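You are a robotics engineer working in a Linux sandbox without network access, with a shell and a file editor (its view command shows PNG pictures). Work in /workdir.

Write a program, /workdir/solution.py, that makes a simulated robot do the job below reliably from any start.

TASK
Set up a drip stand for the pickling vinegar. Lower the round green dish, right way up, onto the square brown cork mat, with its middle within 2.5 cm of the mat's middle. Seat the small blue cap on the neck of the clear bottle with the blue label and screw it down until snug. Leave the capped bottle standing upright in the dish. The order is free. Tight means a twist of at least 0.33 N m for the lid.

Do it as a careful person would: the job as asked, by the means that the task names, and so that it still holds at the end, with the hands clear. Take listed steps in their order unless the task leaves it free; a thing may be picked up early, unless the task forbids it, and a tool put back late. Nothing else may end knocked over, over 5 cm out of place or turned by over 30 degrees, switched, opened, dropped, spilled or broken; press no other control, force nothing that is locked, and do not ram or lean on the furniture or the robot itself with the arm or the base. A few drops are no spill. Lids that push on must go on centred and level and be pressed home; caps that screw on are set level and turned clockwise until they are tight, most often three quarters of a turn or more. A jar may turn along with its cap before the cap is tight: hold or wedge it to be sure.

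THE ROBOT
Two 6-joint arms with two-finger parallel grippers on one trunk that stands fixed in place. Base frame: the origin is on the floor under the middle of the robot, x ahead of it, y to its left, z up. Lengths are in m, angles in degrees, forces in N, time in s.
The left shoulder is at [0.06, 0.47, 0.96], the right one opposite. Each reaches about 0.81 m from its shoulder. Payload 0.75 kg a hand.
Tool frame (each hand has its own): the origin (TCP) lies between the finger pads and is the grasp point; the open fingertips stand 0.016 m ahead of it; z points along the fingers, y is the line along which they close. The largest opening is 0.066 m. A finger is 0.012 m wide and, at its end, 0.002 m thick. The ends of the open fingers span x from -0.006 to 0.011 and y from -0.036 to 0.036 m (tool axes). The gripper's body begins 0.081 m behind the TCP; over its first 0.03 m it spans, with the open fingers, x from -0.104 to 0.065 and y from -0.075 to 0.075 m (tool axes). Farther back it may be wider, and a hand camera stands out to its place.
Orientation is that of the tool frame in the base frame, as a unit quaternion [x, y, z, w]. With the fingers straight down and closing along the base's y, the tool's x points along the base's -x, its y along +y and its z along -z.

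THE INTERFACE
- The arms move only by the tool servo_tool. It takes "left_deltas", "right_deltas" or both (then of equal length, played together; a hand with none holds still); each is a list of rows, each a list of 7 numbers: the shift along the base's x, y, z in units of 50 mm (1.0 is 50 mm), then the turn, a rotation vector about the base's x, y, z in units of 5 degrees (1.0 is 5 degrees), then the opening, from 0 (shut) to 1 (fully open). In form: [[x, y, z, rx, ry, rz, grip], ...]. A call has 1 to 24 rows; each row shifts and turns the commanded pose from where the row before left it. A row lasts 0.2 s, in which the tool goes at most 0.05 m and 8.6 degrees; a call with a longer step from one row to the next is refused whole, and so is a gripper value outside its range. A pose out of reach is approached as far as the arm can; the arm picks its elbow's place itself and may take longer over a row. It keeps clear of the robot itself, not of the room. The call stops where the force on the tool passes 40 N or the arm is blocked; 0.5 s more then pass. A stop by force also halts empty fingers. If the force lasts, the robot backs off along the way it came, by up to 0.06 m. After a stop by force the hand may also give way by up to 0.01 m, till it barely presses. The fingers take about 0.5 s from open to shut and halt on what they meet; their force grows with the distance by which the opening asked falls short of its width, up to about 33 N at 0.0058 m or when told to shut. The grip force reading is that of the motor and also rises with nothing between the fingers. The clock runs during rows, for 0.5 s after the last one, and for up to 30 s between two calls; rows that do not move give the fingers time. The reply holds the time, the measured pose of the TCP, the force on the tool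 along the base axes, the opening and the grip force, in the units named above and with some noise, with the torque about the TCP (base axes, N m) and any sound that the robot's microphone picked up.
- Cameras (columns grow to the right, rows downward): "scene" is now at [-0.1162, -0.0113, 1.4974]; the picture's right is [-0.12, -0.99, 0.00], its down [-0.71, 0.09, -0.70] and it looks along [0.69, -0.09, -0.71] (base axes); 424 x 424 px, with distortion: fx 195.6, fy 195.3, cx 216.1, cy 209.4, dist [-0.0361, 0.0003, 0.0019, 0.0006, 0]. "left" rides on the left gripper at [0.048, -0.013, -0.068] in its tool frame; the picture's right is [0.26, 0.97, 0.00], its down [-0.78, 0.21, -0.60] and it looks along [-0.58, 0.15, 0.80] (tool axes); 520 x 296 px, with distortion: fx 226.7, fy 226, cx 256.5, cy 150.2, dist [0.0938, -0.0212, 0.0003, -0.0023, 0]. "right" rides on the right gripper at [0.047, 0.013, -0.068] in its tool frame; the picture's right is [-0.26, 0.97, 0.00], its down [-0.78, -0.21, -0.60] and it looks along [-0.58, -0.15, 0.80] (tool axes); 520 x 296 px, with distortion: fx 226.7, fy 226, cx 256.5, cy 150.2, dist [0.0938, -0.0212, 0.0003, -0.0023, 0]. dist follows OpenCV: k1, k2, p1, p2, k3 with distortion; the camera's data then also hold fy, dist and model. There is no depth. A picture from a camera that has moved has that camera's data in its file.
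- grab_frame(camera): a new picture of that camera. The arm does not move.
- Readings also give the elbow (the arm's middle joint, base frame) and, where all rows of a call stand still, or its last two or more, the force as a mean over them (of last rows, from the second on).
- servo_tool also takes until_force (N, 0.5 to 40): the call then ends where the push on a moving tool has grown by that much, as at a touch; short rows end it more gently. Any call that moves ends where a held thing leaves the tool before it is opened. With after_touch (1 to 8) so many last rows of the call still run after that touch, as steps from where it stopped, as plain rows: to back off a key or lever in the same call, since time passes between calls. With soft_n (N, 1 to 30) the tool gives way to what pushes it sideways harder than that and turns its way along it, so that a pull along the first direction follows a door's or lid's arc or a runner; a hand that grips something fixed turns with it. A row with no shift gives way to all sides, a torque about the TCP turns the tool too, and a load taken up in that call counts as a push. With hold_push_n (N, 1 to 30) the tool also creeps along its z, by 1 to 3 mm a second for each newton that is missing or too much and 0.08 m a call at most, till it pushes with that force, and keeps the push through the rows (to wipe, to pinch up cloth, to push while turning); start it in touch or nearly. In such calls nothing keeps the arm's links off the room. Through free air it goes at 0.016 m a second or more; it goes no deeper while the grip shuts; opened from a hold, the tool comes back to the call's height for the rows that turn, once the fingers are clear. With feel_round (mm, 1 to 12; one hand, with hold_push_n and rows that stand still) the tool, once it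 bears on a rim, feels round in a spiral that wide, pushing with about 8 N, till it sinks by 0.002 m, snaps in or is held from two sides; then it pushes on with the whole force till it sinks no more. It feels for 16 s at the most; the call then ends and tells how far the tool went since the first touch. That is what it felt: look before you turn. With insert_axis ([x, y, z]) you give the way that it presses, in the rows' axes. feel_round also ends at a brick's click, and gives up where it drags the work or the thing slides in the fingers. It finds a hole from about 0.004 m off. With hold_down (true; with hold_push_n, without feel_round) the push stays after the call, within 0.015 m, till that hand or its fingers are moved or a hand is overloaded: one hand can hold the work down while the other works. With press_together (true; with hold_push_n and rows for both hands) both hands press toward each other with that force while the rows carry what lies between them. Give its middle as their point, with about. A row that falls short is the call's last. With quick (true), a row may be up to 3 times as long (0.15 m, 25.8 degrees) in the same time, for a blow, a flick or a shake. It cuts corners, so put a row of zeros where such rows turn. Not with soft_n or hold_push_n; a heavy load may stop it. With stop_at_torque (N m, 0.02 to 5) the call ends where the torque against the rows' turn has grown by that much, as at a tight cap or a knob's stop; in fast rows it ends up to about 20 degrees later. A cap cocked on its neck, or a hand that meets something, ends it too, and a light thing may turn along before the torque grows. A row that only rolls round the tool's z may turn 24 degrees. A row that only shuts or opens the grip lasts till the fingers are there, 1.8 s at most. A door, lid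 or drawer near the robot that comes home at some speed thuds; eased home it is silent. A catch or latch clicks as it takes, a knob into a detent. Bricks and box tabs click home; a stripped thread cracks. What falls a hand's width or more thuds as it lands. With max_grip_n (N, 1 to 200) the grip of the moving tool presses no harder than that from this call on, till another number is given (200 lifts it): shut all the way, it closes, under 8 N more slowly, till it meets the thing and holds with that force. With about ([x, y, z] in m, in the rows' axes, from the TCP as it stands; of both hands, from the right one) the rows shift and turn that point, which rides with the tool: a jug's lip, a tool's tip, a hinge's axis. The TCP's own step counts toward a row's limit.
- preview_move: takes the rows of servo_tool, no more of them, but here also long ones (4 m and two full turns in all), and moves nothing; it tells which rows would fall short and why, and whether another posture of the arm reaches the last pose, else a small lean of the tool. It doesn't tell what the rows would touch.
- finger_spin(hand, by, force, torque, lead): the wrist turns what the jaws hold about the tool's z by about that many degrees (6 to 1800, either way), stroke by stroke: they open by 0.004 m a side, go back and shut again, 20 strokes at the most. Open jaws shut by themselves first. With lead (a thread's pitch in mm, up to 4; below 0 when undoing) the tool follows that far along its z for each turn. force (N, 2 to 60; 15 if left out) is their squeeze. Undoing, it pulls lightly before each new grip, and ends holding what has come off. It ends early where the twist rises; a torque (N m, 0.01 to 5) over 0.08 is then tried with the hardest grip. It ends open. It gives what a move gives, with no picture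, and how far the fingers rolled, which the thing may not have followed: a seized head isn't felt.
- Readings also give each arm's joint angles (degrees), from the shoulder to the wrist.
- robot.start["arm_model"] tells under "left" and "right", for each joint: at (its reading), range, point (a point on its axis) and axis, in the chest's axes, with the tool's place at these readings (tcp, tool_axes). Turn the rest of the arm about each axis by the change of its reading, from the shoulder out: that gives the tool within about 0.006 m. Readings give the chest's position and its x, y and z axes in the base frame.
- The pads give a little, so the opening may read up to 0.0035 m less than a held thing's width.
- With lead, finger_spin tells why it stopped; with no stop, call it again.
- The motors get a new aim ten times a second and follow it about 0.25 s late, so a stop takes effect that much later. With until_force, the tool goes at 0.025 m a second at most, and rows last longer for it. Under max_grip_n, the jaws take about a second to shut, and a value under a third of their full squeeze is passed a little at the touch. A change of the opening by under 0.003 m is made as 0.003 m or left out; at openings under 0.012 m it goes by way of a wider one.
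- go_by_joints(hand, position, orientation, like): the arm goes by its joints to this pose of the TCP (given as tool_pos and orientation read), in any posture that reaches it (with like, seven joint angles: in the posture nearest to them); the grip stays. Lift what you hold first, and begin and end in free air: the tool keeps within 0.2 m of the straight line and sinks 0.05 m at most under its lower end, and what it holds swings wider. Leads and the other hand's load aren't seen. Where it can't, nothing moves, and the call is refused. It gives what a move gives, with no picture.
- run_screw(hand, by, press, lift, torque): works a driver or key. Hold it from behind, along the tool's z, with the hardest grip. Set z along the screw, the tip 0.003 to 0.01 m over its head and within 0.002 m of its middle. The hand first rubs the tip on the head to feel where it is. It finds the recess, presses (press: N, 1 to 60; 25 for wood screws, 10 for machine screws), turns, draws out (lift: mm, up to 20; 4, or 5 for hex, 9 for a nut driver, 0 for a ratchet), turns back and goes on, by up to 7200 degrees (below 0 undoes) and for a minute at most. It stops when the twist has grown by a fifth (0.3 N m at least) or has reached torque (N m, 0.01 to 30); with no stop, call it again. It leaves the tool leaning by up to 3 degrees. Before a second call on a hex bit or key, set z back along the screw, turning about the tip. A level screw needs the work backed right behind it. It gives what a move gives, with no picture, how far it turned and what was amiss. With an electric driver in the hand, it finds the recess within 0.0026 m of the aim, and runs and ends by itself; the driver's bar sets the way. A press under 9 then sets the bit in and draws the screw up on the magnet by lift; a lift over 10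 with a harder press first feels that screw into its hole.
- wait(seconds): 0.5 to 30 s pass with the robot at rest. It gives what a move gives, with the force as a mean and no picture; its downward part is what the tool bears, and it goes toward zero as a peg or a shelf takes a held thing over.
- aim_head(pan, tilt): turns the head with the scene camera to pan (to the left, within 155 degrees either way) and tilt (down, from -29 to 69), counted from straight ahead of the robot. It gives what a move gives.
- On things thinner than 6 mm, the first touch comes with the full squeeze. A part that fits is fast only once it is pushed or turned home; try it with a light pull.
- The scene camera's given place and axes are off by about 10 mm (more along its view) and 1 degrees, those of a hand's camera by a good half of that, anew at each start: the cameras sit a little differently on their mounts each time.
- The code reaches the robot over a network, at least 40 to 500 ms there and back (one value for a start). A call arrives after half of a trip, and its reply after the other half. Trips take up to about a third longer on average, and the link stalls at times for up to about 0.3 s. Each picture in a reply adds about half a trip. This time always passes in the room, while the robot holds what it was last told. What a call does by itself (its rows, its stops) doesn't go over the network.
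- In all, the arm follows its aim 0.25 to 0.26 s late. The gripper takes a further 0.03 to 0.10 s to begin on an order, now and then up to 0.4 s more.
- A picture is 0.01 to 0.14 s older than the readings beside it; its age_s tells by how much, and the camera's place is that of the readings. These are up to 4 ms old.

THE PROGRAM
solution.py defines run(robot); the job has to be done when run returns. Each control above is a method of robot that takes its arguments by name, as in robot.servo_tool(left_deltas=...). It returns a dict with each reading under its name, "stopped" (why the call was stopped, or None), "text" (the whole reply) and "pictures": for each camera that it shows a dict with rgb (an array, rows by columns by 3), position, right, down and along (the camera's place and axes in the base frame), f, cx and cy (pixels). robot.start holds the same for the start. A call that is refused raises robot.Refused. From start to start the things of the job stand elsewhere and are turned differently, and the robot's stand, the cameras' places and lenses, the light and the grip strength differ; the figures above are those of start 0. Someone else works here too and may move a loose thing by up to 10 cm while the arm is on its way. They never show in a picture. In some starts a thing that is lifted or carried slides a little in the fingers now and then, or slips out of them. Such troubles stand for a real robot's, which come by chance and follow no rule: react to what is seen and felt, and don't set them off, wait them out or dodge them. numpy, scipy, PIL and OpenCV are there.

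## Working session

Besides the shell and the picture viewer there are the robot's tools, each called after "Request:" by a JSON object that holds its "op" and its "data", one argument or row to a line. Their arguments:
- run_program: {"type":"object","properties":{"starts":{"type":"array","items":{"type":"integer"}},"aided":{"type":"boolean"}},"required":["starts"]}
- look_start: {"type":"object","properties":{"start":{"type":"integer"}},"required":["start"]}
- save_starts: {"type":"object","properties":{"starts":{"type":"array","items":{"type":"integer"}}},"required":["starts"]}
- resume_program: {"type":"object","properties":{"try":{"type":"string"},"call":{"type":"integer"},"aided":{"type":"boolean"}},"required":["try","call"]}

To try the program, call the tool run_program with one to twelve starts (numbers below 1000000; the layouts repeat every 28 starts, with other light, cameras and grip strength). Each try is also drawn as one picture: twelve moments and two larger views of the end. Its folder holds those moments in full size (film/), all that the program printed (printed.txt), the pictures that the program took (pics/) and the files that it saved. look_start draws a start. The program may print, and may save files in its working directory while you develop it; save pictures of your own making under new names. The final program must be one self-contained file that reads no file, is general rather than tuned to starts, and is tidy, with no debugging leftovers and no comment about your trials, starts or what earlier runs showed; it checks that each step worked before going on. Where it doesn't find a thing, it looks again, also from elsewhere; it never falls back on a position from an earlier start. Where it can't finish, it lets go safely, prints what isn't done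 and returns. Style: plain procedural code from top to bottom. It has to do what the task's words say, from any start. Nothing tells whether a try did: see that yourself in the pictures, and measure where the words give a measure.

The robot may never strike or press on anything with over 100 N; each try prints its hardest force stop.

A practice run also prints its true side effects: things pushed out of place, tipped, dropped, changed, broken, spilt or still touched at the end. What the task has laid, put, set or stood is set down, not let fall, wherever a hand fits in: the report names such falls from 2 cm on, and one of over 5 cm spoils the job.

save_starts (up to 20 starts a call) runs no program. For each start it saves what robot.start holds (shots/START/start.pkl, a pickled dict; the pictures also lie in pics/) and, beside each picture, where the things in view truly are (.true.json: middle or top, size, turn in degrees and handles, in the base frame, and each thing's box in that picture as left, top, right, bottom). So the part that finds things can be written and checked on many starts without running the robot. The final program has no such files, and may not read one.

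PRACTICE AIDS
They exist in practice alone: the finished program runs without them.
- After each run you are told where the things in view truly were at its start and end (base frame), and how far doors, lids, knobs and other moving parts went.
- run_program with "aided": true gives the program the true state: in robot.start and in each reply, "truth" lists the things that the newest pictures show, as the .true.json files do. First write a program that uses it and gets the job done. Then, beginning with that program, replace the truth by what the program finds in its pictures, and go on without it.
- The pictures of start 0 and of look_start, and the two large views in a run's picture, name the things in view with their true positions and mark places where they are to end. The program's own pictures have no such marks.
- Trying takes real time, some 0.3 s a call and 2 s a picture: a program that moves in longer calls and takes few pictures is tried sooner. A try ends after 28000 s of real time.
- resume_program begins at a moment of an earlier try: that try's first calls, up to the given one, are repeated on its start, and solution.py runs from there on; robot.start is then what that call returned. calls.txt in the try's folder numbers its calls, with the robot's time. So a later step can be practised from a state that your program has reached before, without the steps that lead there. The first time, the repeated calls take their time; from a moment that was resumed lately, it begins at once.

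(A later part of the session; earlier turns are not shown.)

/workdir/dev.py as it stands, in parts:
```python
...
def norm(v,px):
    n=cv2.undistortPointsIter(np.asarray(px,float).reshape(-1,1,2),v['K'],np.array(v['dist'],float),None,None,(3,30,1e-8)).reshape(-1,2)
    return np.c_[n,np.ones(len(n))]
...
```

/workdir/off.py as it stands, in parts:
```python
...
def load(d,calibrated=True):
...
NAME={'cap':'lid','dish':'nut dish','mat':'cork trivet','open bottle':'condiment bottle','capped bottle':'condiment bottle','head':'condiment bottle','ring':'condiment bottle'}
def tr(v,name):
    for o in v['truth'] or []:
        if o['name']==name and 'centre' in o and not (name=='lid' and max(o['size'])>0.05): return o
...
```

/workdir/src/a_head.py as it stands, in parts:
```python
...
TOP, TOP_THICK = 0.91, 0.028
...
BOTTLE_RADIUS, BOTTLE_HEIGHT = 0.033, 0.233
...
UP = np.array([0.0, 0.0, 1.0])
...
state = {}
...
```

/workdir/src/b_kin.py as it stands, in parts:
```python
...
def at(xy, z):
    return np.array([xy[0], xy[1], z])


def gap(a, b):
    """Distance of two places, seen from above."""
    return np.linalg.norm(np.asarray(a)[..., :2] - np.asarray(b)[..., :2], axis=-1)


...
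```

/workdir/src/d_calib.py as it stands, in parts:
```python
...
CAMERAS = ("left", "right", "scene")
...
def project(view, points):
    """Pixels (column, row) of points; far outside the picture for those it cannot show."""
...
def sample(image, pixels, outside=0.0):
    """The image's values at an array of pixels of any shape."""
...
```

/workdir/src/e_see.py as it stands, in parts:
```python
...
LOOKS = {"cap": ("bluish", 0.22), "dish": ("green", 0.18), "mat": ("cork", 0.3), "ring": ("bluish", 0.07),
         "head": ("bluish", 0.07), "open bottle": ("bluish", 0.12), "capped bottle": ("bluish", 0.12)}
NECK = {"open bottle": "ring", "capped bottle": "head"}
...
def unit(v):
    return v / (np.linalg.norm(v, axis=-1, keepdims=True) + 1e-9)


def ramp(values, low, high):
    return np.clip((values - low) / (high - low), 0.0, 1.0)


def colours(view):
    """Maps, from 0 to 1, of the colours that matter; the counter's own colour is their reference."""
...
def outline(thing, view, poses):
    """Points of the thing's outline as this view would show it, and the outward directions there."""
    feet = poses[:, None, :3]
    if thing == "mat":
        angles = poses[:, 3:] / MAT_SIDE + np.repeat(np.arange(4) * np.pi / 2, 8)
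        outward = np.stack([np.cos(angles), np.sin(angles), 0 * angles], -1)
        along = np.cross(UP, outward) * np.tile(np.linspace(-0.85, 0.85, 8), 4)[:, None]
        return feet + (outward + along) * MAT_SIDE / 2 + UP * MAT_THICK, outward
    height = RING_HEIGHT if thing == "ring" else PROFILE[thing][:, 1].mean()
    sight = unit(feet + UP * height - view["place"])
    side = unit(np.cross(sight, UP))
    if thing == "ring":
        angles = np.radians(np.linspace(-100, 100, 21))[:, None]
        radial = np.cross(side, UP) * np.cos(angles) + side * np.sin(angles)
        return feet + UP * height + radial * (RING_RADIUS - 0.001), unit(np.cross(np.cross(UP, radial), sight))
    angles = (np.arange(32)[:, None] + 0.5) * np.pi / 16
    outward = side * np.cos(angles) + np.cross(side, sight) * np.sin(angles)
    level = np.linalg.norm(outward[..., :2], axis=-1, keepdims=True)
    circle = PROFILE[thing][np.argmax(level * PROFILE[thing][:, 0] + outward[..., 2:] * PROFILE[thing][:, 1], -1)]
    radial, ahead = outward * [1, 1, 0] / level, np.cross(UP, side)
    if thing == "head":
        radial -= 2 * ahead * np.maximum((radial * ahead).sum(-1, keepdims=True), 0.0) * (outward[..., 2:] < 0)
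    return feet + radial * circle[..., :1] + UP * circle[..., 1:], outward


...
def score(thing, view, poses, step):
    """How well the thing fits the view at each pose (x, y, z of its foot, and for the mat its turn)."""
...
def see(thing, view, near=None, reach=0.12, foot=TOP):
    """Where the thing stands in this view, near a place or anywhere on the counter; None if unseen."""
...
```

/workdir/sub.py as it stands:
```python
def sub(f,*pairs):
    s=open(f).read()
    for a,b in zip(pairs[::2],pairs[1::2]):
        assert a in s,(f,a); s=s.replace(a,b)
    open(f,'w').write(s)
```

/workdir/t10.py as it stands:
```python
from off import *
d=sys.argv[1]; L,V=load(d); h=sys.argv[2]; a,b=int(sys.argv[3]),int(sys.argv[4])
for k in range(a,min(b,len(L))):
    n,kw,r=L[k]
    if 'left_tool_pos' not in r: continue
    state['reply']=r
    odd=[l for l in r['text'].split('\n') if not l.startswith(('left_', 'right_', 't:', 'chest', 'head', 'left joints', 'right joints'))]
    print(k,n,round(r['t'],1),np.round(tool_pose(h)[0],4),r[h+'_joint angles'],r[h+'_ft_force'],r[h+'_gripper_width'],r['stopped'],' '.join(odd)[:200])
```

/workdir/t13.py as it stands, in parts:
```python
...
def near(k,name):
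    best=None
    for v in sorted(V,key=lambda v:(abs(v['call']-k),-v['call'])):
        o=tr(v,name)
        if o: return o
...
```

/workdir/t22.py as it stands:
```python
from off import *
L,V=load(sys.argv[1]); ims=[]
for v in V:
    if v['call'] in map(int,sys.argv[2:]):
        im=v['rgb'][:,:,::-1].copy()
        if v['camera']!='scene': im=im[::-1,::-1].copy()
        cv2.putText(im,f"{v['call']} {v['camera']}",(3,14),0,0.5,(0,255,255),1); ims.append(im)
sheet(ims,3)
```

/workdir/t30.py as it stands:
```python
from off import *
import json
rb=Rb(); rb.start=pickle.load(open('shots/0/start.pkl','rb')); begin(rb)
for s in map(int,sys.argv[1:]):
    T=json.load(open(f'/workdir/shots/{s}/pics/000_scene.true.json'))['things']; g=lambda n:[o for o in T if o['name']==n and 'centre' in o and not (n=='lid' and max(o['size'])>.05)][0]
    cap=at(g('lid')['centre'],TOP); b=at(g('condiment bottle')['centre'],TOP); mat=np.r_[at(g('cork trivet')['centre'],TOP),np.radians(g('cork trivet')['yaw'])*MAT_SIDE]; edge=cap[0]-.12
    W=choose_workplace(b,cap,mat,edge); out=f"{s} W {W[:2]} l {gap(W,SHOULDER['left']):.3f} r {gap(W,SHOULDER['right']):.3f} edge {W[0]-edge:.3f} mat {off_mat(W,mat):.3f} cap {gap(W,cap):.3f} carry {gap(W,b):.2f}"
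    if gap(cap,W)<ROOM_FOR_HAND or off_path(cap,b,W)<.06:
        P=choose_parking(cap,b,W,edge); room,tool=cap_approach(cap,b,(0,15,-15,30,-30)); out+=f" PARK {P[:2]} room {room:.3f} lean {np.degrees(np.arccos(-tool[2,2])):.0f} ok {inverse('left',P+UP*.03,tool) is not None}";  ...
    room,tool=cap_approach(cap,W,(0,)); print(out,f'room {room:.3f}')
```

View /workdir/pics/a.png

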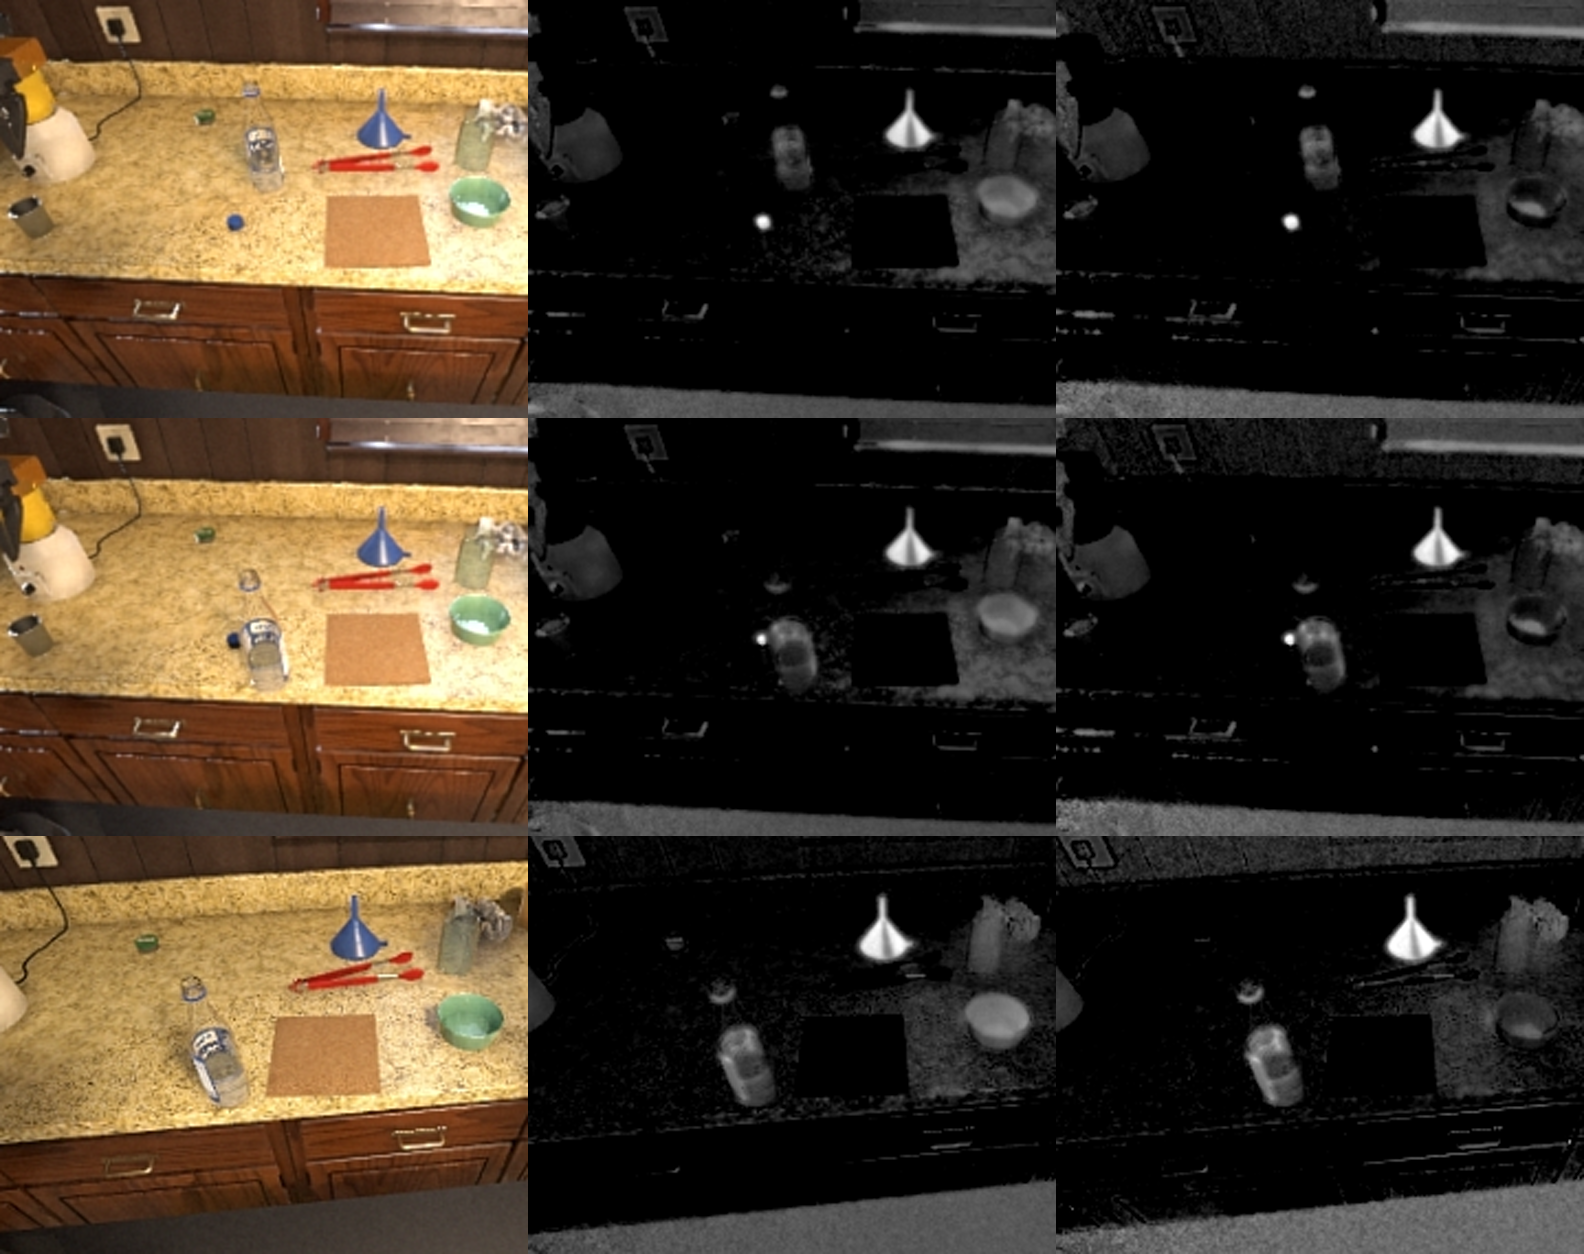

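```bash
cd /workdir && cat > t47.py <<'E'
from off import *
import off
D=[v for v in pickle.load(open('/tmp/D.pkl','rb')) if v['camera']=='scene' and v.get('thing','open bottle') in('open bottle','capped bottle')]
G=np.stack(np.meshgrid(np.arange(.21,.73,.004),np.arange(-.62,.62,.004),[TOP],[0.],indexing='ij'),-1).reshape(-1,4)
def parts(v,th,col,poses):
    LOOKS['ring']=LOOKS['head']=(col,0)
    neck=score(NECK[th],v,poses,.003)
    feet=poses[:,None,:3]; side=unit(np.cross(feet-v['place'],UP))
    across,height=(a.reshape(-1,1) for a in np.meshgrid([-1.,-.5,0,.5,1],np.linspace(.02,.12,6)))
    inside=feet+UP*height+side*across*BOTTLE_RADIUS*.8
    beside=feet+UP*height+side*np.copysign(BOTTLE_RADIUS+.004+.012*np.abs(across),across)
    I=sample(v['colours'][col],project(v,inside)); B=sample(v['colours'][col],project(v,beside))
    return neck,I,B
from multiprocessing import Pool
def one(v):
    state['balance']=v['balance']; colours(v); r_,g_,b_=np.moveaxis(np.log(v['bal']+8),-1,0); th=v.get('thing','open bottle'); o=tr(v,'condiment bottle')
    v['colours'].update(bg1=ramp(b_-g_,-.5,0.),bg2=ramp(b_-g_,-.55,.1),bg3=ramp(b_-g_,-.45,-.1),br1=ramp(b_-r_,-.75,0.),br2=ramp(b_-r_,-.7,-.15))
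    P=G.copy(); P[:,2]=o['foot_top_z'][0]; d=gap(P,o['centre']); out={}
    for col in ('bluish','bg1','bg2','bg3','br1','br2'):
        neck,I,B=parts(v,th,col,P); lab=I.mean(1)-B.mean(1)
        lab2=np.minimum(I[:,:15].mean(1)-B[:,:15].mean(1),I[:,15:].mean(1)-B[:,15:].mean(1))
        for nm,s in (('geo',np.sqrt(np.maximum(neck,0)*np.maximum(lab,0))),('geo2',np.sqrt(np.maximum(neck,0)*np.maximum(lab2,0))),('min',np.minimum(neck*1.3,lab2))):
            out[col,nm]=(s[d<.03].max(),s[d>.05].max())
    return out
if __name__=='__main__':
    R=Pool(8).map(one,D)
    for th in ('open bottle','capped bottle'):
      for k in R[0]:
        A=np.array([r[k] for r,v in zip(R,D) if v.get('thing','open bottle')==th]); print(th,k,'true min/5%%/med %.2f %.2f %.2f false med/95%%/max %.2f %.2f %.2f ratio min %.2f 2nd %.2f'%(A[:,0].min(),np.percentile(A[:,0],5),np.median(A[:,0]),np.median(A[:,1]),np.percentile(A[:,1],95),A[:,1].max(),*np.sort(A[:,0]/A[:,1])[:2]))
E
nproc; time python3 t47.py
```

```text
2
open bottle ('bluish', 'geo') true min/5%/med 0.07 0.14 0.25 false med/95%/max 0.15 0.19 0.21 ratio min 0.32 2nd 0.42
open bottle ('bluish', 'geo2') true min/5%/med 0.06 0.13 0.23 false med/95%/max 0.12 0.15 0.21 ratio min 0.30 2nd 0.56
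open bottle ('bluish', 'min') true min/5%/med 0.02 0.12 0.23 false med/95%/max 0.09 0.13 0.16 ratio min 0.13 2nd 0.16
open bottle ('bg1', 'geo') true min/5%/med 0.16 0.31 0.49 false med/95%/max 0.23 0.29 0.44 ratio min 0.36 2nd 0.52
open bottle ('bg1', 'geo2') true min/5%/med 0.15 0.29 0.47 false med/95%/max 0.20 0.24 0.43 ratio min 0.35 2nd 0.61
open bottle ('bg1', 'min') true min/5%/med 0.06 0.29 0.49 false med/95%/max 0.19 0.24 0.34 ratio min 0.19 2nd 0.22
open bottle ('bg2', 'geo') true min/5%/med 0.14 0.24 0.40 false med/95%/max 0.22 0.25 0.35 ratio min 0.40 2nd 0.62
open bottle ('bg2', 'geo2') true min/5%/med 0.13 0.23 0.37 false med/95%/max 0.19 0.22 0.35 ratio min 0.39 2nd 0.75
open bottle ('bg2', 'min') true min/5%/med 0.06 0.24 0.38 false med/95%/max 0.18 0.23 0.27 ratio min 0.25 2nd 0.29
open bottle ('bg3', 'geo') true min/5%/med 0.12 0.39 0.56 false med/95%/max 0.26 0.33 0.53 ratio min 0.23 2nd 0.46
open bottle ('bg3', 'geo2') true min/5%/med 0.12 0.36 0.55 false med/95%/max 0.22 0.28 0.52 ratio min 0.22 2nd 0.50
open bottle ('bg3', 'min') true min/5%/med 0.05 0.35 0.55 false med/95%/max 0.21 0.27 0.44 ratio min 0.12 2nd 0.15
open bottle ('br1', 'geo') true min/5%/med 0.15 0.25 0.43 false med/95%/max 0.24 0.28 0.38 ratio min 0.39 2nd 0.49
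open bottle ('br1', 'geo2') true min/5%/med 0.14 0.24 0.40 false med/95%/max 0.20 0.24 0.37 ratio min 0.37 2nd 0.59
open bottle ('br1', 'min') true min/5%/med 0.06 0.23 0.41 false med/95%/max 0.20 0.25 0.28 ratio min 0.23 2nd 0.27
open bottle ('br2', 'geo') true min/5%/med 0.15 0.33 0.53 false med/95%/max 0.26 0.33 0.46 ratio min 0.32 2nd 0.43
open bottle ('br2', 'geo2') true min/5%/med 0.14 0.31 0.50 false med/95%/max 0.22 0.27 0.45 ratio min 0.30 2nd 0.48
open bottle ('br2', 'min') true min/5%/med 0.05 0.29 0.52 false med/95%/max 0.21 0.27 0.36 ratio min 0.13 2nd 0.17
capped bottle ('bluish', 'geo') true min/5%/med 0.26 0.27 0.45 false med/95%/max 0.16 0.26 0.26 ratio min 1.47 2nd 1.74
capped bottle ('bluish', 'geo2') true min/5%/med 0.18 0.21 0.40 false med/95%/max 0.15 0.24 0.25 ratio min 1.04 2nd 1.63
capped bottle ('bluish', 'min') true min/5%/med 0.18 0.20 0.38 false med/95%/max 0.15 0.25 0.26 ratio min 1.08 2nd 1.08
capped bottle ('bg1', 'geo') true min/5%/med 0.36 0.38 0.66 false med/95%/max 0.24 0.27 0.29 ratio min 1.28 2nd 1.32
capped bottle ('bg1', 'geo2') true min/5%/med 0.34 0.36 0.61 false med/95%/max 0.20 0.24 0.27 ratio min 1.23 2nd 1.46
capped bottle ('bg1', 'min') true min/5%/med 0.37 0.40 0.64 false med/95%/max 0.17 0.22 0.26 ratio min 1.57 2nd 1.78
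capped bottle ('bg2', 'geo') true min/5%/med 0.33 0.34 0.58 false med/95%/max 0.20 0.24 0.25 ratio min 1.32 2nd 1.39
capped bottle ('bg2', 'geo2') true min/5%/med 0.29 0.34 0.53 false med/95%/max 0.18 0.21 0.24 ratio min 1.24 2nd 1.57
capped bottle ('bg2', 'min') true min/5%/med 0.31 0.35 0.54 false med/95%/max 0.15 0.19 0.23 ratio min 1.51 2nd 1.58
capped bottle ('bg3', 'geo') true min/5%/med 0.38 0.41 0.72 false med/95%/max 0.28 0.30 0.31 ratio min 1.23 2nd 1.38
capped bottle ('bg3', 'geo2') true min/5%/med 0.36 0.39 0.68 false med/95%/max 0.24 0.27 0.28 ratio min 1.33 2nd 1.36
capped bottle ('bg3', 'min') true min/5%/med 0.40 0.42 0.73 false med/95%/max 0.21 0.27 0.27 ratio min 1.47 2nd 1.85
capped bottle ('br1', 'geo') true min/5%/med 0.32 0.33 0.63 false med/95%/max 0.26 0.35 0.35 ratio min 1.06 2nd 1.37
capped bottle ('br1', 'geo2') true min/5%/med 0.16 0.24 0.55 false med/95%/max 0.24 0.32 0.33 ratio min 0.89 2nd 0.93
capped bottle ('br1', 'min') true min/5%/med 0.18 0.25 0.60 false med/95%/max 0.25 0.36 0.37 ratio min 1.22 2nd 1.25
capped bottle ('br2', 'geo') true min/5%/med 0.34 0.34 0.68 false med/95%/max 0.29 0.37 0.37 ratio min 1.09 2nd 1.27
capped bottle ('br2', 'geo2') true min/5%/med 0.16 0.25 0.62 false med/95%/max 0.27 0.36 0.36 ratio min 0.86 2nd 0.86
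capped bottle ('br2', 'min') true min/5%/med 0.17 0.26 0.64 false med/95%/max 0.26 0.40 0.41 ratio min 1.04 2nd 1.17
real	2m52.951s
user	5m8.528s
sys	0m26.870s
```

```bash
cd /workdir && cat > t48.py <<'E'
from t47 import *
def two(v):
    state['balance']=v['balance']; colours(v); r_,g_,b_=np.moveaxis(np.log(v['bal']+8),-1,0); th=v.get('thing','open bottle'); o=tr(v,'condiment bottle')
    v['colours'].update(bg1=ramp(b_-g_,-.5,0.))
    P=G.copy(); P[:,2]=o['foot_top_z'][0]; d=gap(P,o['centre'])
    neck,I,B=parts(v,th,'bg1',P); lab2=np.minimum(I[:,:15].mean(1)-B[:,:15].mean(1),I[:,15:].mean(1)-B[:,15:].mean(1))
    s=np.minimum(neck*1.3,lab2); i=np.argmax(s*(d<.03)); j=np.argmax(s*(d>.05))
    return s[i]/s[j],v['name'],th,np.round([s[i],neck[i],lab2[i]],2),np.round([s[j],neck[j],lab2[j]],2),P[j,:2],o['centre'][:2]
if __name__=='__main__':
    for r in sorted(Pool(2).map(two,D),key=lambda r:r[0])[:12]: print(*r)
E
OMP_NUM_THREADS=1 python3 t48.py
```

```text
0.186046 s28 open bottle [0.06 0.05 0.09] [0.34 0.26 0.69] [0.538 0.2  ] [0.477, 0.176]
0.22063385 s24 open bottle [0.06 0.05 0.36] [0.28 0.21 0.33] [0.494 0.288] [0.448, 0.268]
0.35199007 s13 open bottle [0.06 0.05 0.37] [0.18 0.14 0.4 ] [0.39  0.208] [0.345, 0.185]
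1.1817873 s27 open bottle [0.27 0.21 0.71] [0.23 0.18 0.23] [ 0.69  -0.068] [0.524, 0.189]
1.56795 start7:377 capped bottle [0.4  0.31 0.41] [0.26 0.2  0.29] [ 0.474 -0.04 ] [0.393, -0.021]
1.6476884 s2 open bottle [0.4  0.31 0.54] [0.25 0.19 0.25] [ 0.694 -0.072] [0.534, 0.215]
1.6712649 s30 open bottle [0.32 0.24 0.49] [0.19 0.15 0.19] [ 0.574 -0.252] [0.534, 0.215]
1.782012 start12:329 capped bottle [0.37 0.3  0.37] [0.21 0.16 0.46] [ 0.494 -0.036] [0.442, -0.041]
1.839585 s16 open bottle [0.32 0.25 0.52] [0.17 0.13 0.28] [ 0.718 -0.012] [0.461, 0.188]
1.9701807 start4:305 capped bottle [0.41 0.37 0.41] [0.21 0.2  0.21] [ 0.51  -0.084] [0.434, -0.05]
1.9819824 start8:71 open bottle [0.38 0.29 0.45] [0.19 0.15 0.22] [0.29  0.196] [0.349, 0.222]
1.9855568 s20 open bottle [0.42 0.33 0.58] [0.21 0.16 0.37] [ 0.662 -0.112] [0.397, 0.093]
```

```bash
cd /workdir && python3 - <<'E'
from sub import sub
sub('src/e_see.py',"np.linspace(-100, 100, 21)","np.linspace(-80, 80, 17)")
E
cat > t49.py <<'E'
from off import *
D=pickle.load(open('/tmp/D.pkl','rb'))
from multiprocessing import Pool
def one(v):
    state['balance']=v['balance']; colours(v); r_,g_,b_=np.moveaxis(np.log(v['bal']+8),-1,0); th=v.get('thing','cap'); o=tr(v,NAME[th])
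    v['colours'].update(bg2=ramp(b_-g_,-.25,.35),bg4=ramp(b_-g_,-.4,.35),bg5=ramp(b_-g_,-.15,.25)); out={}
    c=at(o['centre'],o['foot_top_z'][0])
    for col in ('bluish','bg2','bg4','bg5'):
        LOOKS[th]=(col,-1)
        p=see(th,v,c,.025 if v['camera']!='scene' else .04,c[2]); f=state['fit']; ff=0
        if th=='cap':
            G=np.stack(np.meshgrid(np.arange(.21,.73,.004),np.arange(-.62,.62,.004),[TOP],[0.],indexing='ij'),-1).reshape(-1,4); G=G[gap(G,p)>.04]
            if v['camera']!='scene': G=G[gap(G,p)<.15]
            g=G[np.concatenate([score(th,v,x,.004) for x in np.array_split(G,12)]).argmax()]; see(th,v,g[:3],.004); ff=state['fit']
        else:
            for a in range(4):
                see(th,v,c+.06*np.array([np.cos(a*1.57+.7),np.sin(a*1.57+.7),0]),.02,c[2]); ff=max(ff,state['fit'])
        out[col]=(f,ff,*((p[:2]-c[:2])*1000))
    return out
if __name__=='__main__':
  for th,cam in (('ring','left'),('ring','right'),('head','left'),('cap','left'),('cap','scene')):
    W=[v for v in D if v.get('thing','cap')==th and v['camera']==cam and tr(v,NAME[th])['tilt']<3 and (th!='cap' or tr(v,'lid')['centre'][2]<.93)]; R=Pool(2).map(one,W)
    for col in R[0]:
        A=np.array([r[col] for r in R]); print(th,cam,col,'true low',np.round(np.sort(A[:,0])[:5],2),'med %.2f'%np.median(A[:,0]),'false high',np.round(np.sort(A[:,1])[-4:],2),'err',np.round(np.median(A[:,2:],0),1),np.round(np.sort(np.linalg.norm(A[:,2:],axis=1))[-3:],1))
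E
OMP_NUM_THREADS=1 python3 t49.py
```

```text
ring left bluish true low [0.13 0.15 0.17 0.18 0.19] med 0.28 false high [0.2  0.2  0.21 0.24] err [0. 1.] [5.3 6.6 6.9]
ring left bg2 true low [0.17 0.19 0.19 0.22 0.24] med 0.34 false high [0.21 0.23 0.23 0.26] err [0.  0.7] [5.3 6.2 6.6]
ring left bg4 true low [0.15 0.16 0.17 0.19 0.2 ] med 0.27 false high [0.21 0.22 0.24 0.25] err [0.  0.7] [5.3 6.2 6.6]
ring left bg5 true low [0.16 0.28 0.29 0.29 0.31] med 0.44 false high [0.23 0.26 0.26 0.3 ] err [0.3 0.7] [5.2 5.3 6.2]
ring right bluish true low [0.   0.35 0.37 0.37 0.39] med 0.47 false high [0.2  0.2  0.21 0.25] err [-1.7 -1. ] [ 7.5  7.5 45.7]
ring right bg2 true low [0.   0.46 0.47 0.5  0.51] med 0.59 false high [0.22 0.24 0.25 0.27] err [-1.7 -1.7] [ 7.5  7.9 45.7]
ring right bg4 true low [0.   0.38 0.39 0.4  0.42] med 0.50 false high [0.2  0.21 0.22 0.22] err [-1.7 -1.7] [ 7.5  7.9 45.7]
ring right bg5 true low [0.   0.52 0.59 0.61 0.65] med 0.72 false high [0.28 0.31 0.31 0.31] err [-1.7 -1.7] [ 7.6  7.9 45.7]
head left bluish true low [0.15 0.15 0.16 0.2  0.2 ] med 0.24 false high [0.11 0.11 0.11 0.12] err [1. 1.] [4.3 4.5 5.1]
head left bg2 true low [0.16 0.18 0.18 0.21 0.22] med 0.27 false high [0.13 0.13 0.14 0.14] err [1. 1.] [4.2 4.2 5. ]
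head left bg4 true low [0.13 0.14 0.15 0.17 0.18] med 0.21 false high [0.11 0.11 0.12 0.13] err [1. 1.] [4.2 4.2 5. ]
head left bg5 true low [0.21 0.22 0.24 0.26 0.28] med 0.35 false high [0.15 0.17 0.17 0.18] err [1. 1.] [4.2 4.2 5.3]
cap left bluish true low [0.25 0.38 0.38 0.42 0.43] med 0.55 false high [0.13 0.13 0.15 0.19] err [0.4 1.3] [5.2 6.7 6.7]
cap left bg2 true low [0.38 0.48 0.54 0.54 0.56] med 0.67 false high [0.14 0.14 0.15 0.21] err [0.4 1.3] [5.2 6.3 6.7]
cap left bg4 true low [0.3  0.42 0.47 0.48 0.48] med 0.62 false high [0.15 0.16 0.16 0.21] err [0.4 1.3] [5.  6.7 6.7]
cap left bg5 true low [0.52 0.54 0.6  0.61 0.65] med 0.75 false high [0.14 0.14 0.15 0.25] err [0.4 1.3] [5.2 6.3 6.7]
cap scene bluish true low [0.01 0.12 0.45 0.47 0.48] med 0.55 false high [0.19 0.19 0.21 0.31] err [3.6 2.7] [47.4 52.8 53.1]
cap scene bg2 true low [0.   0.15 0.45 0.48 0.56] med 0.69 false high [0.4  0.42 0.42 0.46] err [3.1 2.7] [44.2 53.1 53.5]
cap scene bg4 true low [0.15 0.16 0.52 0.55 0.58] med 0.65 false high [0.36 0.36 0.37 0.38] err [3.6 1.8] [49.7 50.7 53.1]
cap scene bg5 true low [0.15 0.16 0.46 0.5  0.58] med 0.73 false high [0.47 0.47 0.48 0.51] err [3.1 1.8] [48.6 52.5 53.5]
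```

```bash
cd /workdir && cat > t50.py <<'E'
import pickle,glob,sys,numpy as np
# moves of things that no hand was near
for d in sys.argv[1:]:
    L=pickle.load(open(d+'/log.pkl','rb')); last={}; R=None; near={}
    for k,(n,kw,r) in enumerate(L):
        if 'left_tool_pos' in r: R=r
        for nm,(kk,c) in last.items():
            near[nm]=min(near.get(nm,9),*[np.linalg.norm(np.array(R[h+'_tool_pos'])-c) for h in('left','right')])
        if not r.get('pictures'): continue
        for o in r.get('truth') or []:
            if o['name'] in('lid','condiment bottle','nut dish','cork trivet') and 'centre' in o and not (o['name']=='lid' and max(o['size'])>.05):
                c=np.array(o['centre']); nm=o['name']
                if nm in last and np.linalg.norm(c-last[nm][1])>.008 and near[nm]>{'lid':.06,'cork trivet':.0}.get(nm,.11): print(d,nm,last[nm][0],k,last[nm][1],c,round(near[nm],2))
                last[nm]=(k,c); near[nm]=9
E
python3 t50.py runs/00[4-9]* runs/01[7-9]* | cut -c1-130 | head -30
```

```text
runs/006_start12 lid 85 94 [0.366 0.319 0.957] [0.342 0.178 1.161] 0.22
runs/009_start12 lid 77 80 [0.369 0.318 0.919] [0.371 0.316 1.186] 0.15
runs/009_start12 lid 99 111 [0.373 0.316 1.187] [0.301 0.147 1.159] 0.1
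runs/017_start12 lid 84 88 [0.371 0.32  0.958] [0.37  0.317 1.196] 0.13
runs/018_start0 lid 123 128 [0.458 0.365 0.96 ] [0.434 0.371 1.187] 0.13
runs/018_start4 lid 117 121 [0.426 0.292 0.96 ] [0.408 0.3   1.189] 0.13
runs/019_start14 lid 93 97 [0.47 0.27 0.96] [0.473 0.269 1.198] 0.12
runs/019_start17 lid 121 125 [0.45  0.319 0.959] [0.453 0.315 1.194] 0.13
runs/019_start17 lid 263 267 [0.452 0.32  0.96 ] [0.454 0.316 1.194] 0.13
runs/019_start21 lid 135 139 [0.433 0.285 0.961] [0.435 0.284 1.196] 0.13
runs/019_start7 lid 48 52 [0.371 0.321 0.959] [0.374 0.317 1.194] 0.13
runs/019_start8 lid 92 96 [0.421 0.32  0.958] [0.427 0.316 1.192] 0.13
runs/019_start9 lid 120 124 [0.311 0.37  0.96 ] [0.311 0.37  1.192] 0.12
```

```bash
cd /workdir && grep -n -A14 'take_dish' runs/019_start8/notes.txt | cut -c1-200 | head -34; grep -l 'slipped' runs/*/notes.txt; grep -h -B3 'slipped' runs/017*/notes.txt | cut -c1-200|head
```

```text
51:[200] > take_dish
52-[206] see dish right [ 0.4433 -0.1964  0.91  ] fit 0.26 err [4.3 1.6] tilt 0 foot 0.91
53-[214] > grasp right dish
54-[215]    width 0.0025 32.5
55-[218] see mat scene [0.4376 0.0849 0.91  ] fit 0.74 err [1.6 2.9] tilt 0 foot 0.91
56-[221]    STOP stopped in row 1 (right hand): the held thing left the tool; the commanded pose is now the measured one stopped in row 1 (right hand): the held thing left the tool; the commanded pose
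57-[232] !! SETBACK in place_dish the dish slipped out of the right hand
58-[232] > let_go
59-[235] > place_dish
60-[236] see dish scene [ 0.4336 -0.1876  0.91  ] fit 0.35 err [-8.4  6.4] tilt 0 foot 0.91
61-[237] see mat scene [0.4367 0.0847 0.91  ] fit 0.56 err [0.7 2.7] tilt 0 foot 0.91
62:[237] > take_dish
63-[243] see dish right [ 0.4451 -0.1917  0.91  ] fit 0.28 err [3.1 2.3] tilt 0 foot 0.91
64-[252] > grasp right dish
65-[253]    width 0.0025 33.1
66-[256] see mat scene [0.4373 0.0851 0.91  ] fit 0.74 err [1.3 3.1] tilt 0 foot 0.91
67-[273] > set_down right
68-[285] see dish scene [0.4391 0.0887 0.916 ] fit 0.69 err [0.1 2.7] tilt 0 foot 0.916
69-[285] see mat scene [0.4376 0.0856 0.91  ] fit 0.63 err [1.6 3.6] tilt 0 foot 0.91
70-[285] > stand_bottle
71-[286] see capped bottle scene [0.3503 0.2217 0.91  ] fit 0.46 err [4.3 1.7] tilt 0 foot 0.91
72-[286] > take_bottle left capped bottle
73-[288] see capped bottle scene [0.3503 0.2217 0.91  ] fit 0.46 err [4.3 1.7] tilt 0 foot 0.91
74-[293] see head left [0.347  0.2213 0.91  ] fit 0.21 err [1.  1.3] tilt 0 foot 0.91
75-[301] see head left [0.3483 0.2213 0.91  ] fit 0.35 err [2.3 1.3] tilt 0 foot 0.91
76-[301] > grasp left bottle
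runs/019_start8/notes.txt
```

```bash
cd /workdir && python3 t10.py runs/019_start8 right 213 227 | cut -c1-230; python3 - <<'E'
import pickle
L=pickle.load(open('/workdir/runs/019_start8/log.pkl','rb'))
for k in range(213,237):
    for o in L[k][2].get('truth') or []:
        if o['name']=='nut dish' and L[k][2]['pictures']: print(k,o['centre'],o['tilt'],o['foot_top_z'])
E
python3 t10.py runs/019_start8 right 253 266 | cut -c1-150; python3 t22.py runs/019_start8 214 216 225 254 263 264 271 272
```

```text
213 servo_tool 299.7 [ 0.3978 -0.2303  0.9416] [34.9, 8.5, 0.0, 102.7, 0.9, 61.0, -89.5] [-3.3, -3.5, -1.2] 0.032 None 
215 servo_tool 301.3 [ 0.399  -0.2304  0.9417] [34.8, 8.5, 0.0, 102.7, 0.9, 60.7, -89.1] [6.0, 2.9, 3.7] 0.0025 None 
219 servo_tool 303.5 [ 0.3973 -0.2318  0.9563] [34.7, 8.2, 0.0, 100.0, 0.9, 65.3, -89.1] [2.4, 0.1, -12.1] 0.0025 None 
220 servo_tool 304.4 [ 0.3996 -0.2295  0.9699] [34.8, 6.8, 0.0, 99.3, 0.9, 65.4, -89.2] [0.5, -0.2, -7.7] 0.0068 None 
221 servo_tool 305.4 [ 0.401  -0.2287  0.9726] [34.9, 6.6, 0.0, 99.2, 0.8, 65.1, -89.2] [-0.3, -1.0, -0.8] 0.0 stopped in row 1 (right hand): the held thing left the tool; the commanded pose is now the measured one stopped in row 
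224 servo_tool 306.9 [ 0.4004 -0.2     0.9699] [37.9, 9.4, 0.0, 95.9, 0.9, 65.1, -88.5] [-10.9, -9.5, -1.7] 0.0 None 
225 servo_tool 307.9 [ 0.4015 -0.1686  0.9723] [41.0, 12.3, 0.0, 91.6, 0.9, 65.1, -87.5] [-12.4, -11.8, -3.9] 0.0 None 
226 servo_tool 308.9 [ 0.4024 -0.1403  0.9673] [43.4, 16.0, 0.0, 87.2, 0.9, 65.3, -87.3] [-10.3, -12.0, -2.0] 0.0 None 
214 [0.439, -0.198, 0.93] 0 [0.91, 0.951]
253 servo_tool 336.5 [ 0.402  -0.2238  0.9424] [35.2, 9.6, 0.0, 100.9, 1.0, 61.5, -89.4] [2.0, 3.6, 0.3] 0.0025 None 
257 servo_tool 338.5 [ 0.4    -0.2258  0.9581] [35.2, 8.8, 0.0, 98.7, 0.9, 65.5, -89.3] [0.4, 1.1, -11.8] 0.0025 None 
258 servo_tool 339.4 [ 0.4016 -0.2251  0.9667] [35.2, 8.2, 0.0, 97.9, 0.9, 66.2, -89.3] [2.1, 0.5, -11.6] 0.0025 None 
259 servo_tool 340.2 [ 0.4025 -0.2246  0.9678] [35.2, 8.2, 0.0, 97.7, 0.8, 66.2, -89.3] [-0.9, -0.1, -7.3] 0.0025 None 
262 servo_tool 341.7 [ 0.4011 -0.1948  0.9717] [38.4, 10.3, 0.0, 94.3, 0.9, 66.1, -88.3] [-11.9, -10.0, -5.0] 0.0025 None 
263 servo_tool 342.7 [ 0.4055 -0.1653  0.9671] [40.9, 14.2, 0.0, 89.7, 0.9, 66.1, -87.6] [-13.0, -11.7, -7.5] 0.0025 None 
264 servo_tool 343.8 [ 0.4047 -0.1362  0.9681] [43.6, 17.0, 0.0, 85.5, 0.8, 66.3, -87.6] [-12.6, -12.3, -6.5] 0.0025 None 
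265 servo_tool 344.8 [ 0.4026 -0.1057  0.9661] [46.4, 20.4, 0.0, 80.8, 0.7, 66.7, -86.9] [-13.5, -14.3, -6.2] 0.0025 None Traceback (most recent call last):
  File "<stdin>", line 5, in <module>
KeyError: 'centre'
```

View /workdir/pics/a.png

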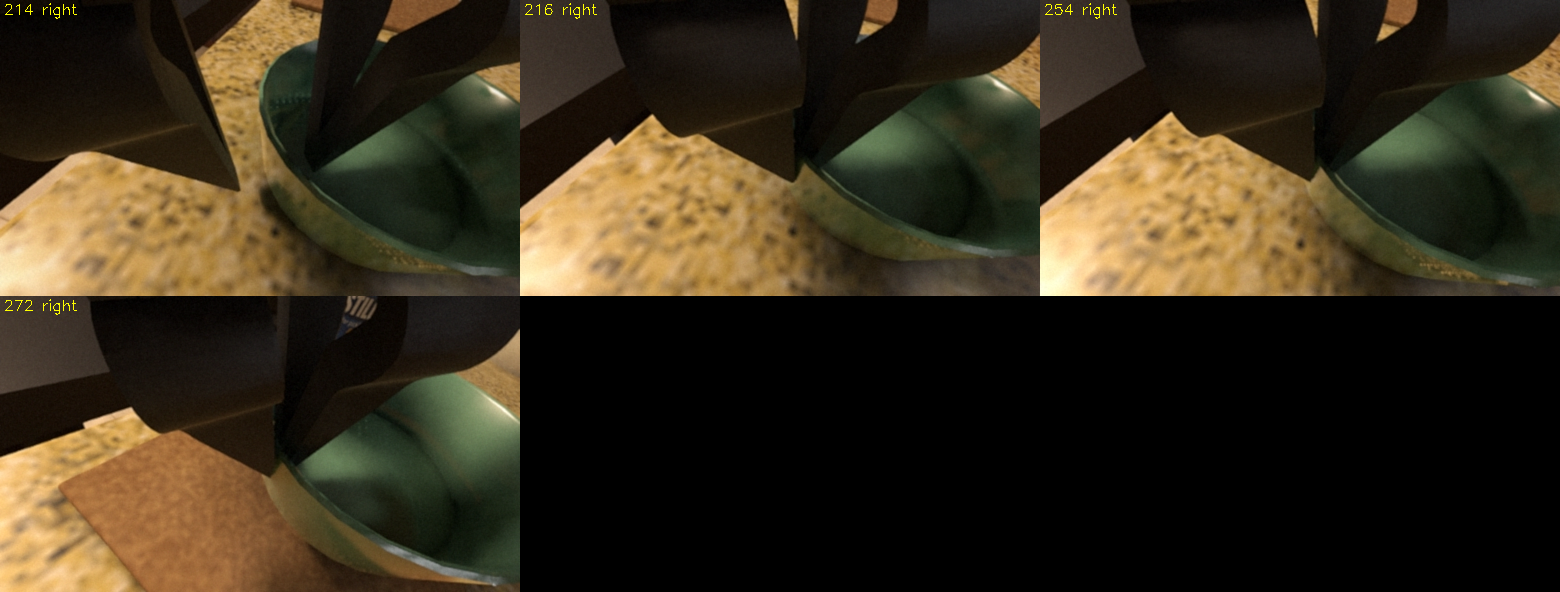

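```bash
cd /workdir && cat > t51.py <<'E'
from off import *
import warnings; warnings.simplefilter('ignore')
def counter_edge(views):
    places=np.arange(0.15,0.45,0.001); steps=0
    line=np.stack(np.meshgrid(places,np.linspace(-0.1,0.5,60),[TOP],indexing="ij"),-1)[:,:,0]
    for view in views:
        border=line-UP*TOP_THICK*(line[...,:1]>view["place"][0])
        behind,before=(np.mean([sample(colours(view)["stone"],project(view,border+[shift,0.,0.]),np.nan) for shift in shifts],0) for shifts in ((0.002,0.01,0.03,0.06),(-0.002,-0.006,-0.015)))
        steps=steps+np.nansum(behind-before,1)
    return places[np.argmax(steps)],steps.max()
for d in sorted(glob.glob('runs/01[7-9]*')):
    L,V=load(d); W=[v for v in V if v['call']<27]
    o=[tr(v,'lid') for v in W if tr(v,'lid')][0]; s=[v for v in V if v['camera']=='left' and v['call']>27 and tr(v,'lid')]
    e=o['centre'][0]-.12
    err=[l for l in open(d+'/notes.txt') if 'see cap left' in l][0].split('err')[1][:12]
    print(d,round(e,3),[np.round(np.array(counter_edge([v for v in W if v['camera'] in c]))*[1000,1]-[e*1000,0]) for c in (['left'],['scene'],CAMERAS)],err)
E
python3 t51.py; python3 t30.py $(seq 0 27) | cut -c1-150
```

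```text
runs/017_start12 0.25 [array([127.,  26.]), array([  0., 104.]), array([  0., 104.])]  [-0.9  3.6]
runs/018_start0 0.35 [array([ 9., 50.]), array([ 4., 97.]), array([  6., 129.])]  [ 3.6 -3.3]
runs/018_start4 0.25 [array([-57.,  17.]), array([ 6., 94.]), array([ 6., 90.])]  [ 3.6 -1.8]
runs/019_start14 0.35 [array([ 3., 91.]), array([-5., 99.]), array([ -6., 177.])]  [-6.7 -0.7]
runs/019_start17 0.3 [array([11., 20.]), array([  3., 102.]), array([  2., 105.])]  [0.2 3.1] t
runs/019_start21 0.25 [array([-63.,  17.]), array([  0., 104.]), array([  0., 109.])]  [-0.4  2.9]
runs/019_start7 0.25 [array([154.,  20.]), array([ 2., 99.]), array([  4., 101.])]  [0.4 1.3] t
runs/019_start8 0.3 [array([14., 30.]), array([  4., 102.]), array([  4., 111.])]  [3.3 2.7] t
runs/019_start9 0.25 [array([136.,  28.]), array([ 5., 97.]), array([ 5., 88.])]  [0.  0.7] t
0 W [0.388 0.224] l 0.410 r 0.768 edge 0.038 mat 0.131 cap 0.094 carry 0.10 PARK [0.46 0.35] room 0.033 lean 30 ok True room 0.034
1 W [0.292 0.172] l 0.378 r 0.683 edge 0.042 mat 0.094 cap 0.125 carry 0.20 room 0.026
2 W [0.344 0.216] l 0.381 r 0.742 edge 0.044 mat 0.098 cap 0.093 carry 0.19 PARK [0.42 0.37] room 0.031 lean 15 ok True room 0.061
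3 W [0.344 0.216] l 0.381 r 0.742 edge 0.044 mat 0.117 cap 0.129 carry 0.10 room 0.027
4 W [0.312 0.188] l 0.378 r 0.705 edge 0.062 mat 0.156 cap 0.066 carry 0.08 PARK [0.43 0.28] room 0.033 lean 30 ok True room 0.028
5 W [0.328 0.204] l 0.378 r 0.725 edge 0.078 mat 0.179 cap 0.045 carry 0.09 PARK [0.44 0.3 ] room 0.026 lean 30 ok True room 0.025
6 W [0.344 0.216] l 0.381 r 0.742 edge 0.044 mat 0.171 cap 0.076 carry 0.11 PARK [0.45 0.32] room 0.023 lean nan ok True room 0.027
7 W [0.302 0.172] l 0.384 r 0.686 edge 0.052 mat 0.077 cap 0.163 carry 0.00 room 0.055
8 W [0.344 0.22 ] l 0.378 r 0.746 edge 0.044 mat 0.046 cap 0.126 carry 0.19 room 0.028
9 W [0.336 0.216] l 0.375 r 0.739 edge 0.086 mat 0.059 cap 0.064 carry 0.16 PARK [0.31 0.37] room 0.030 lean 15 ok True room 0.025
10 W [0.293 0.152] l 0.394 r 0.664 edge 0.043 mat 0.165 cap 0.141 carry 0.00 room 0.033
11 W [0.292 0.172] l 0.378 r 0.683 edge 0.042 mat 0.111 cap 0.125 carry 0.10 room 0.026
12 W [0.324 0.2  ] l 0.378 r 0.720 edge 0.074 mat 0.154 cap 0.129 carry 0.07 room 0.031
13 W [0.292 0.172] l 0.378 r 0.683 edge 0.042 mat 0.113 cap 0.125 carry 0.05 room 0.026
14 W [0.388 0.224] l 0.410 r 0.768 edge 0.038 mat 0.133 cap 0.094 carry 0.21 PARK [0.47 0.38] room 0.026 lean 0 ok True room 0.062
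15 W [0.292 0.172] l 0.378 r 0.683 edge 0.042 mat 0.150 cap 0.125 carry 0.12 room 0.026
16 W [0.344 0.216] l 0.381 r 0.742 edge 0.044 mat 0.091 cap 0.129 carry 0.12 room 0.027
17 W [0.344 0.216] l 0.381 r 0.742 edge 0.044 mat 0.108 cap 0.076 carry 0.05 PARK [0.45 0.32] room 0.031 lean 30 ok True room 0.027
18 W [0.344 0.216] l 0.381 r 0.742 edge 0.044 mat 0.128 cap 0.093 carry 0.04 PARK [0.44 0.33] room 0.034 lean 30 ok True room 0.033
19 W [0.292 0.172] l 0.378 r 0.683 edge 0.042 mat 0.155 cap 0.125 carry 0.03 room 0.026
20 W [0.308 0.184] l 0.379 r 0.699 edge 0.058 mat 0.196 cap 0.072 carry 0.13 PARK [0.42 0.28] room 0.032 lean 0 ok True room 0.030
21 W [0.312 0.188] l 0.378 r 0.705 edge 0.062 mat 0.252 cap 0.061 carry 0.21 PARK [0.43 0.28] room 0.043 lean 0 ok True room 0.028
22 W [0.292 0.172] l 0.378 r 0.683 edge 0.042 mat 0.058 cap 0.125 carry 0.11 room 0.026
23 W [0.344 0.216] l 0.381 r 0.742 edge 0.044 mat 0.080 cap 0.129 carry 0.14 room 0.027
24 W [0.292 0.172] l 0.378 r 0.683 edge 0.042 mat 0.072 cap 0.125 carry 0.18 PARK [0.32 0.36] room 0.027 lean 30 ok True room 0.076
25 W [0.292 0.172] l 0.378 r 0.683 edge 0.042 mat 0.097 cap 0.125 carry 0.10 room 0.026
26 W [0.344 0.216] l 0.381 r 0.742 edge 0.044 mat 0.193 cap 0.076 carry 0.13 PARK [0.45 0.32] room 0.026 lean 30 ok True room 0.027
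27 W [0.292 0.172] l 0.378 r 0.683 edge 0.042 mat 0.156 cap 0.125 carry 0.23 room 0.026/workdir/t30.py:9: RuntimeWarning: invalid value encountered in arccos
  P=choose_parking(cap,b,W,edge); room,tool=cap_approach(cap,b,(0,15,-15,30,-30)); out+=f" PARK {P[:2]} room {room:.3f} lean {np.degrees(np.arccos(-tool[2,2])):.0f} ok {inverse('left',P+UP*.03,tool) is not None}"; cap=P
```

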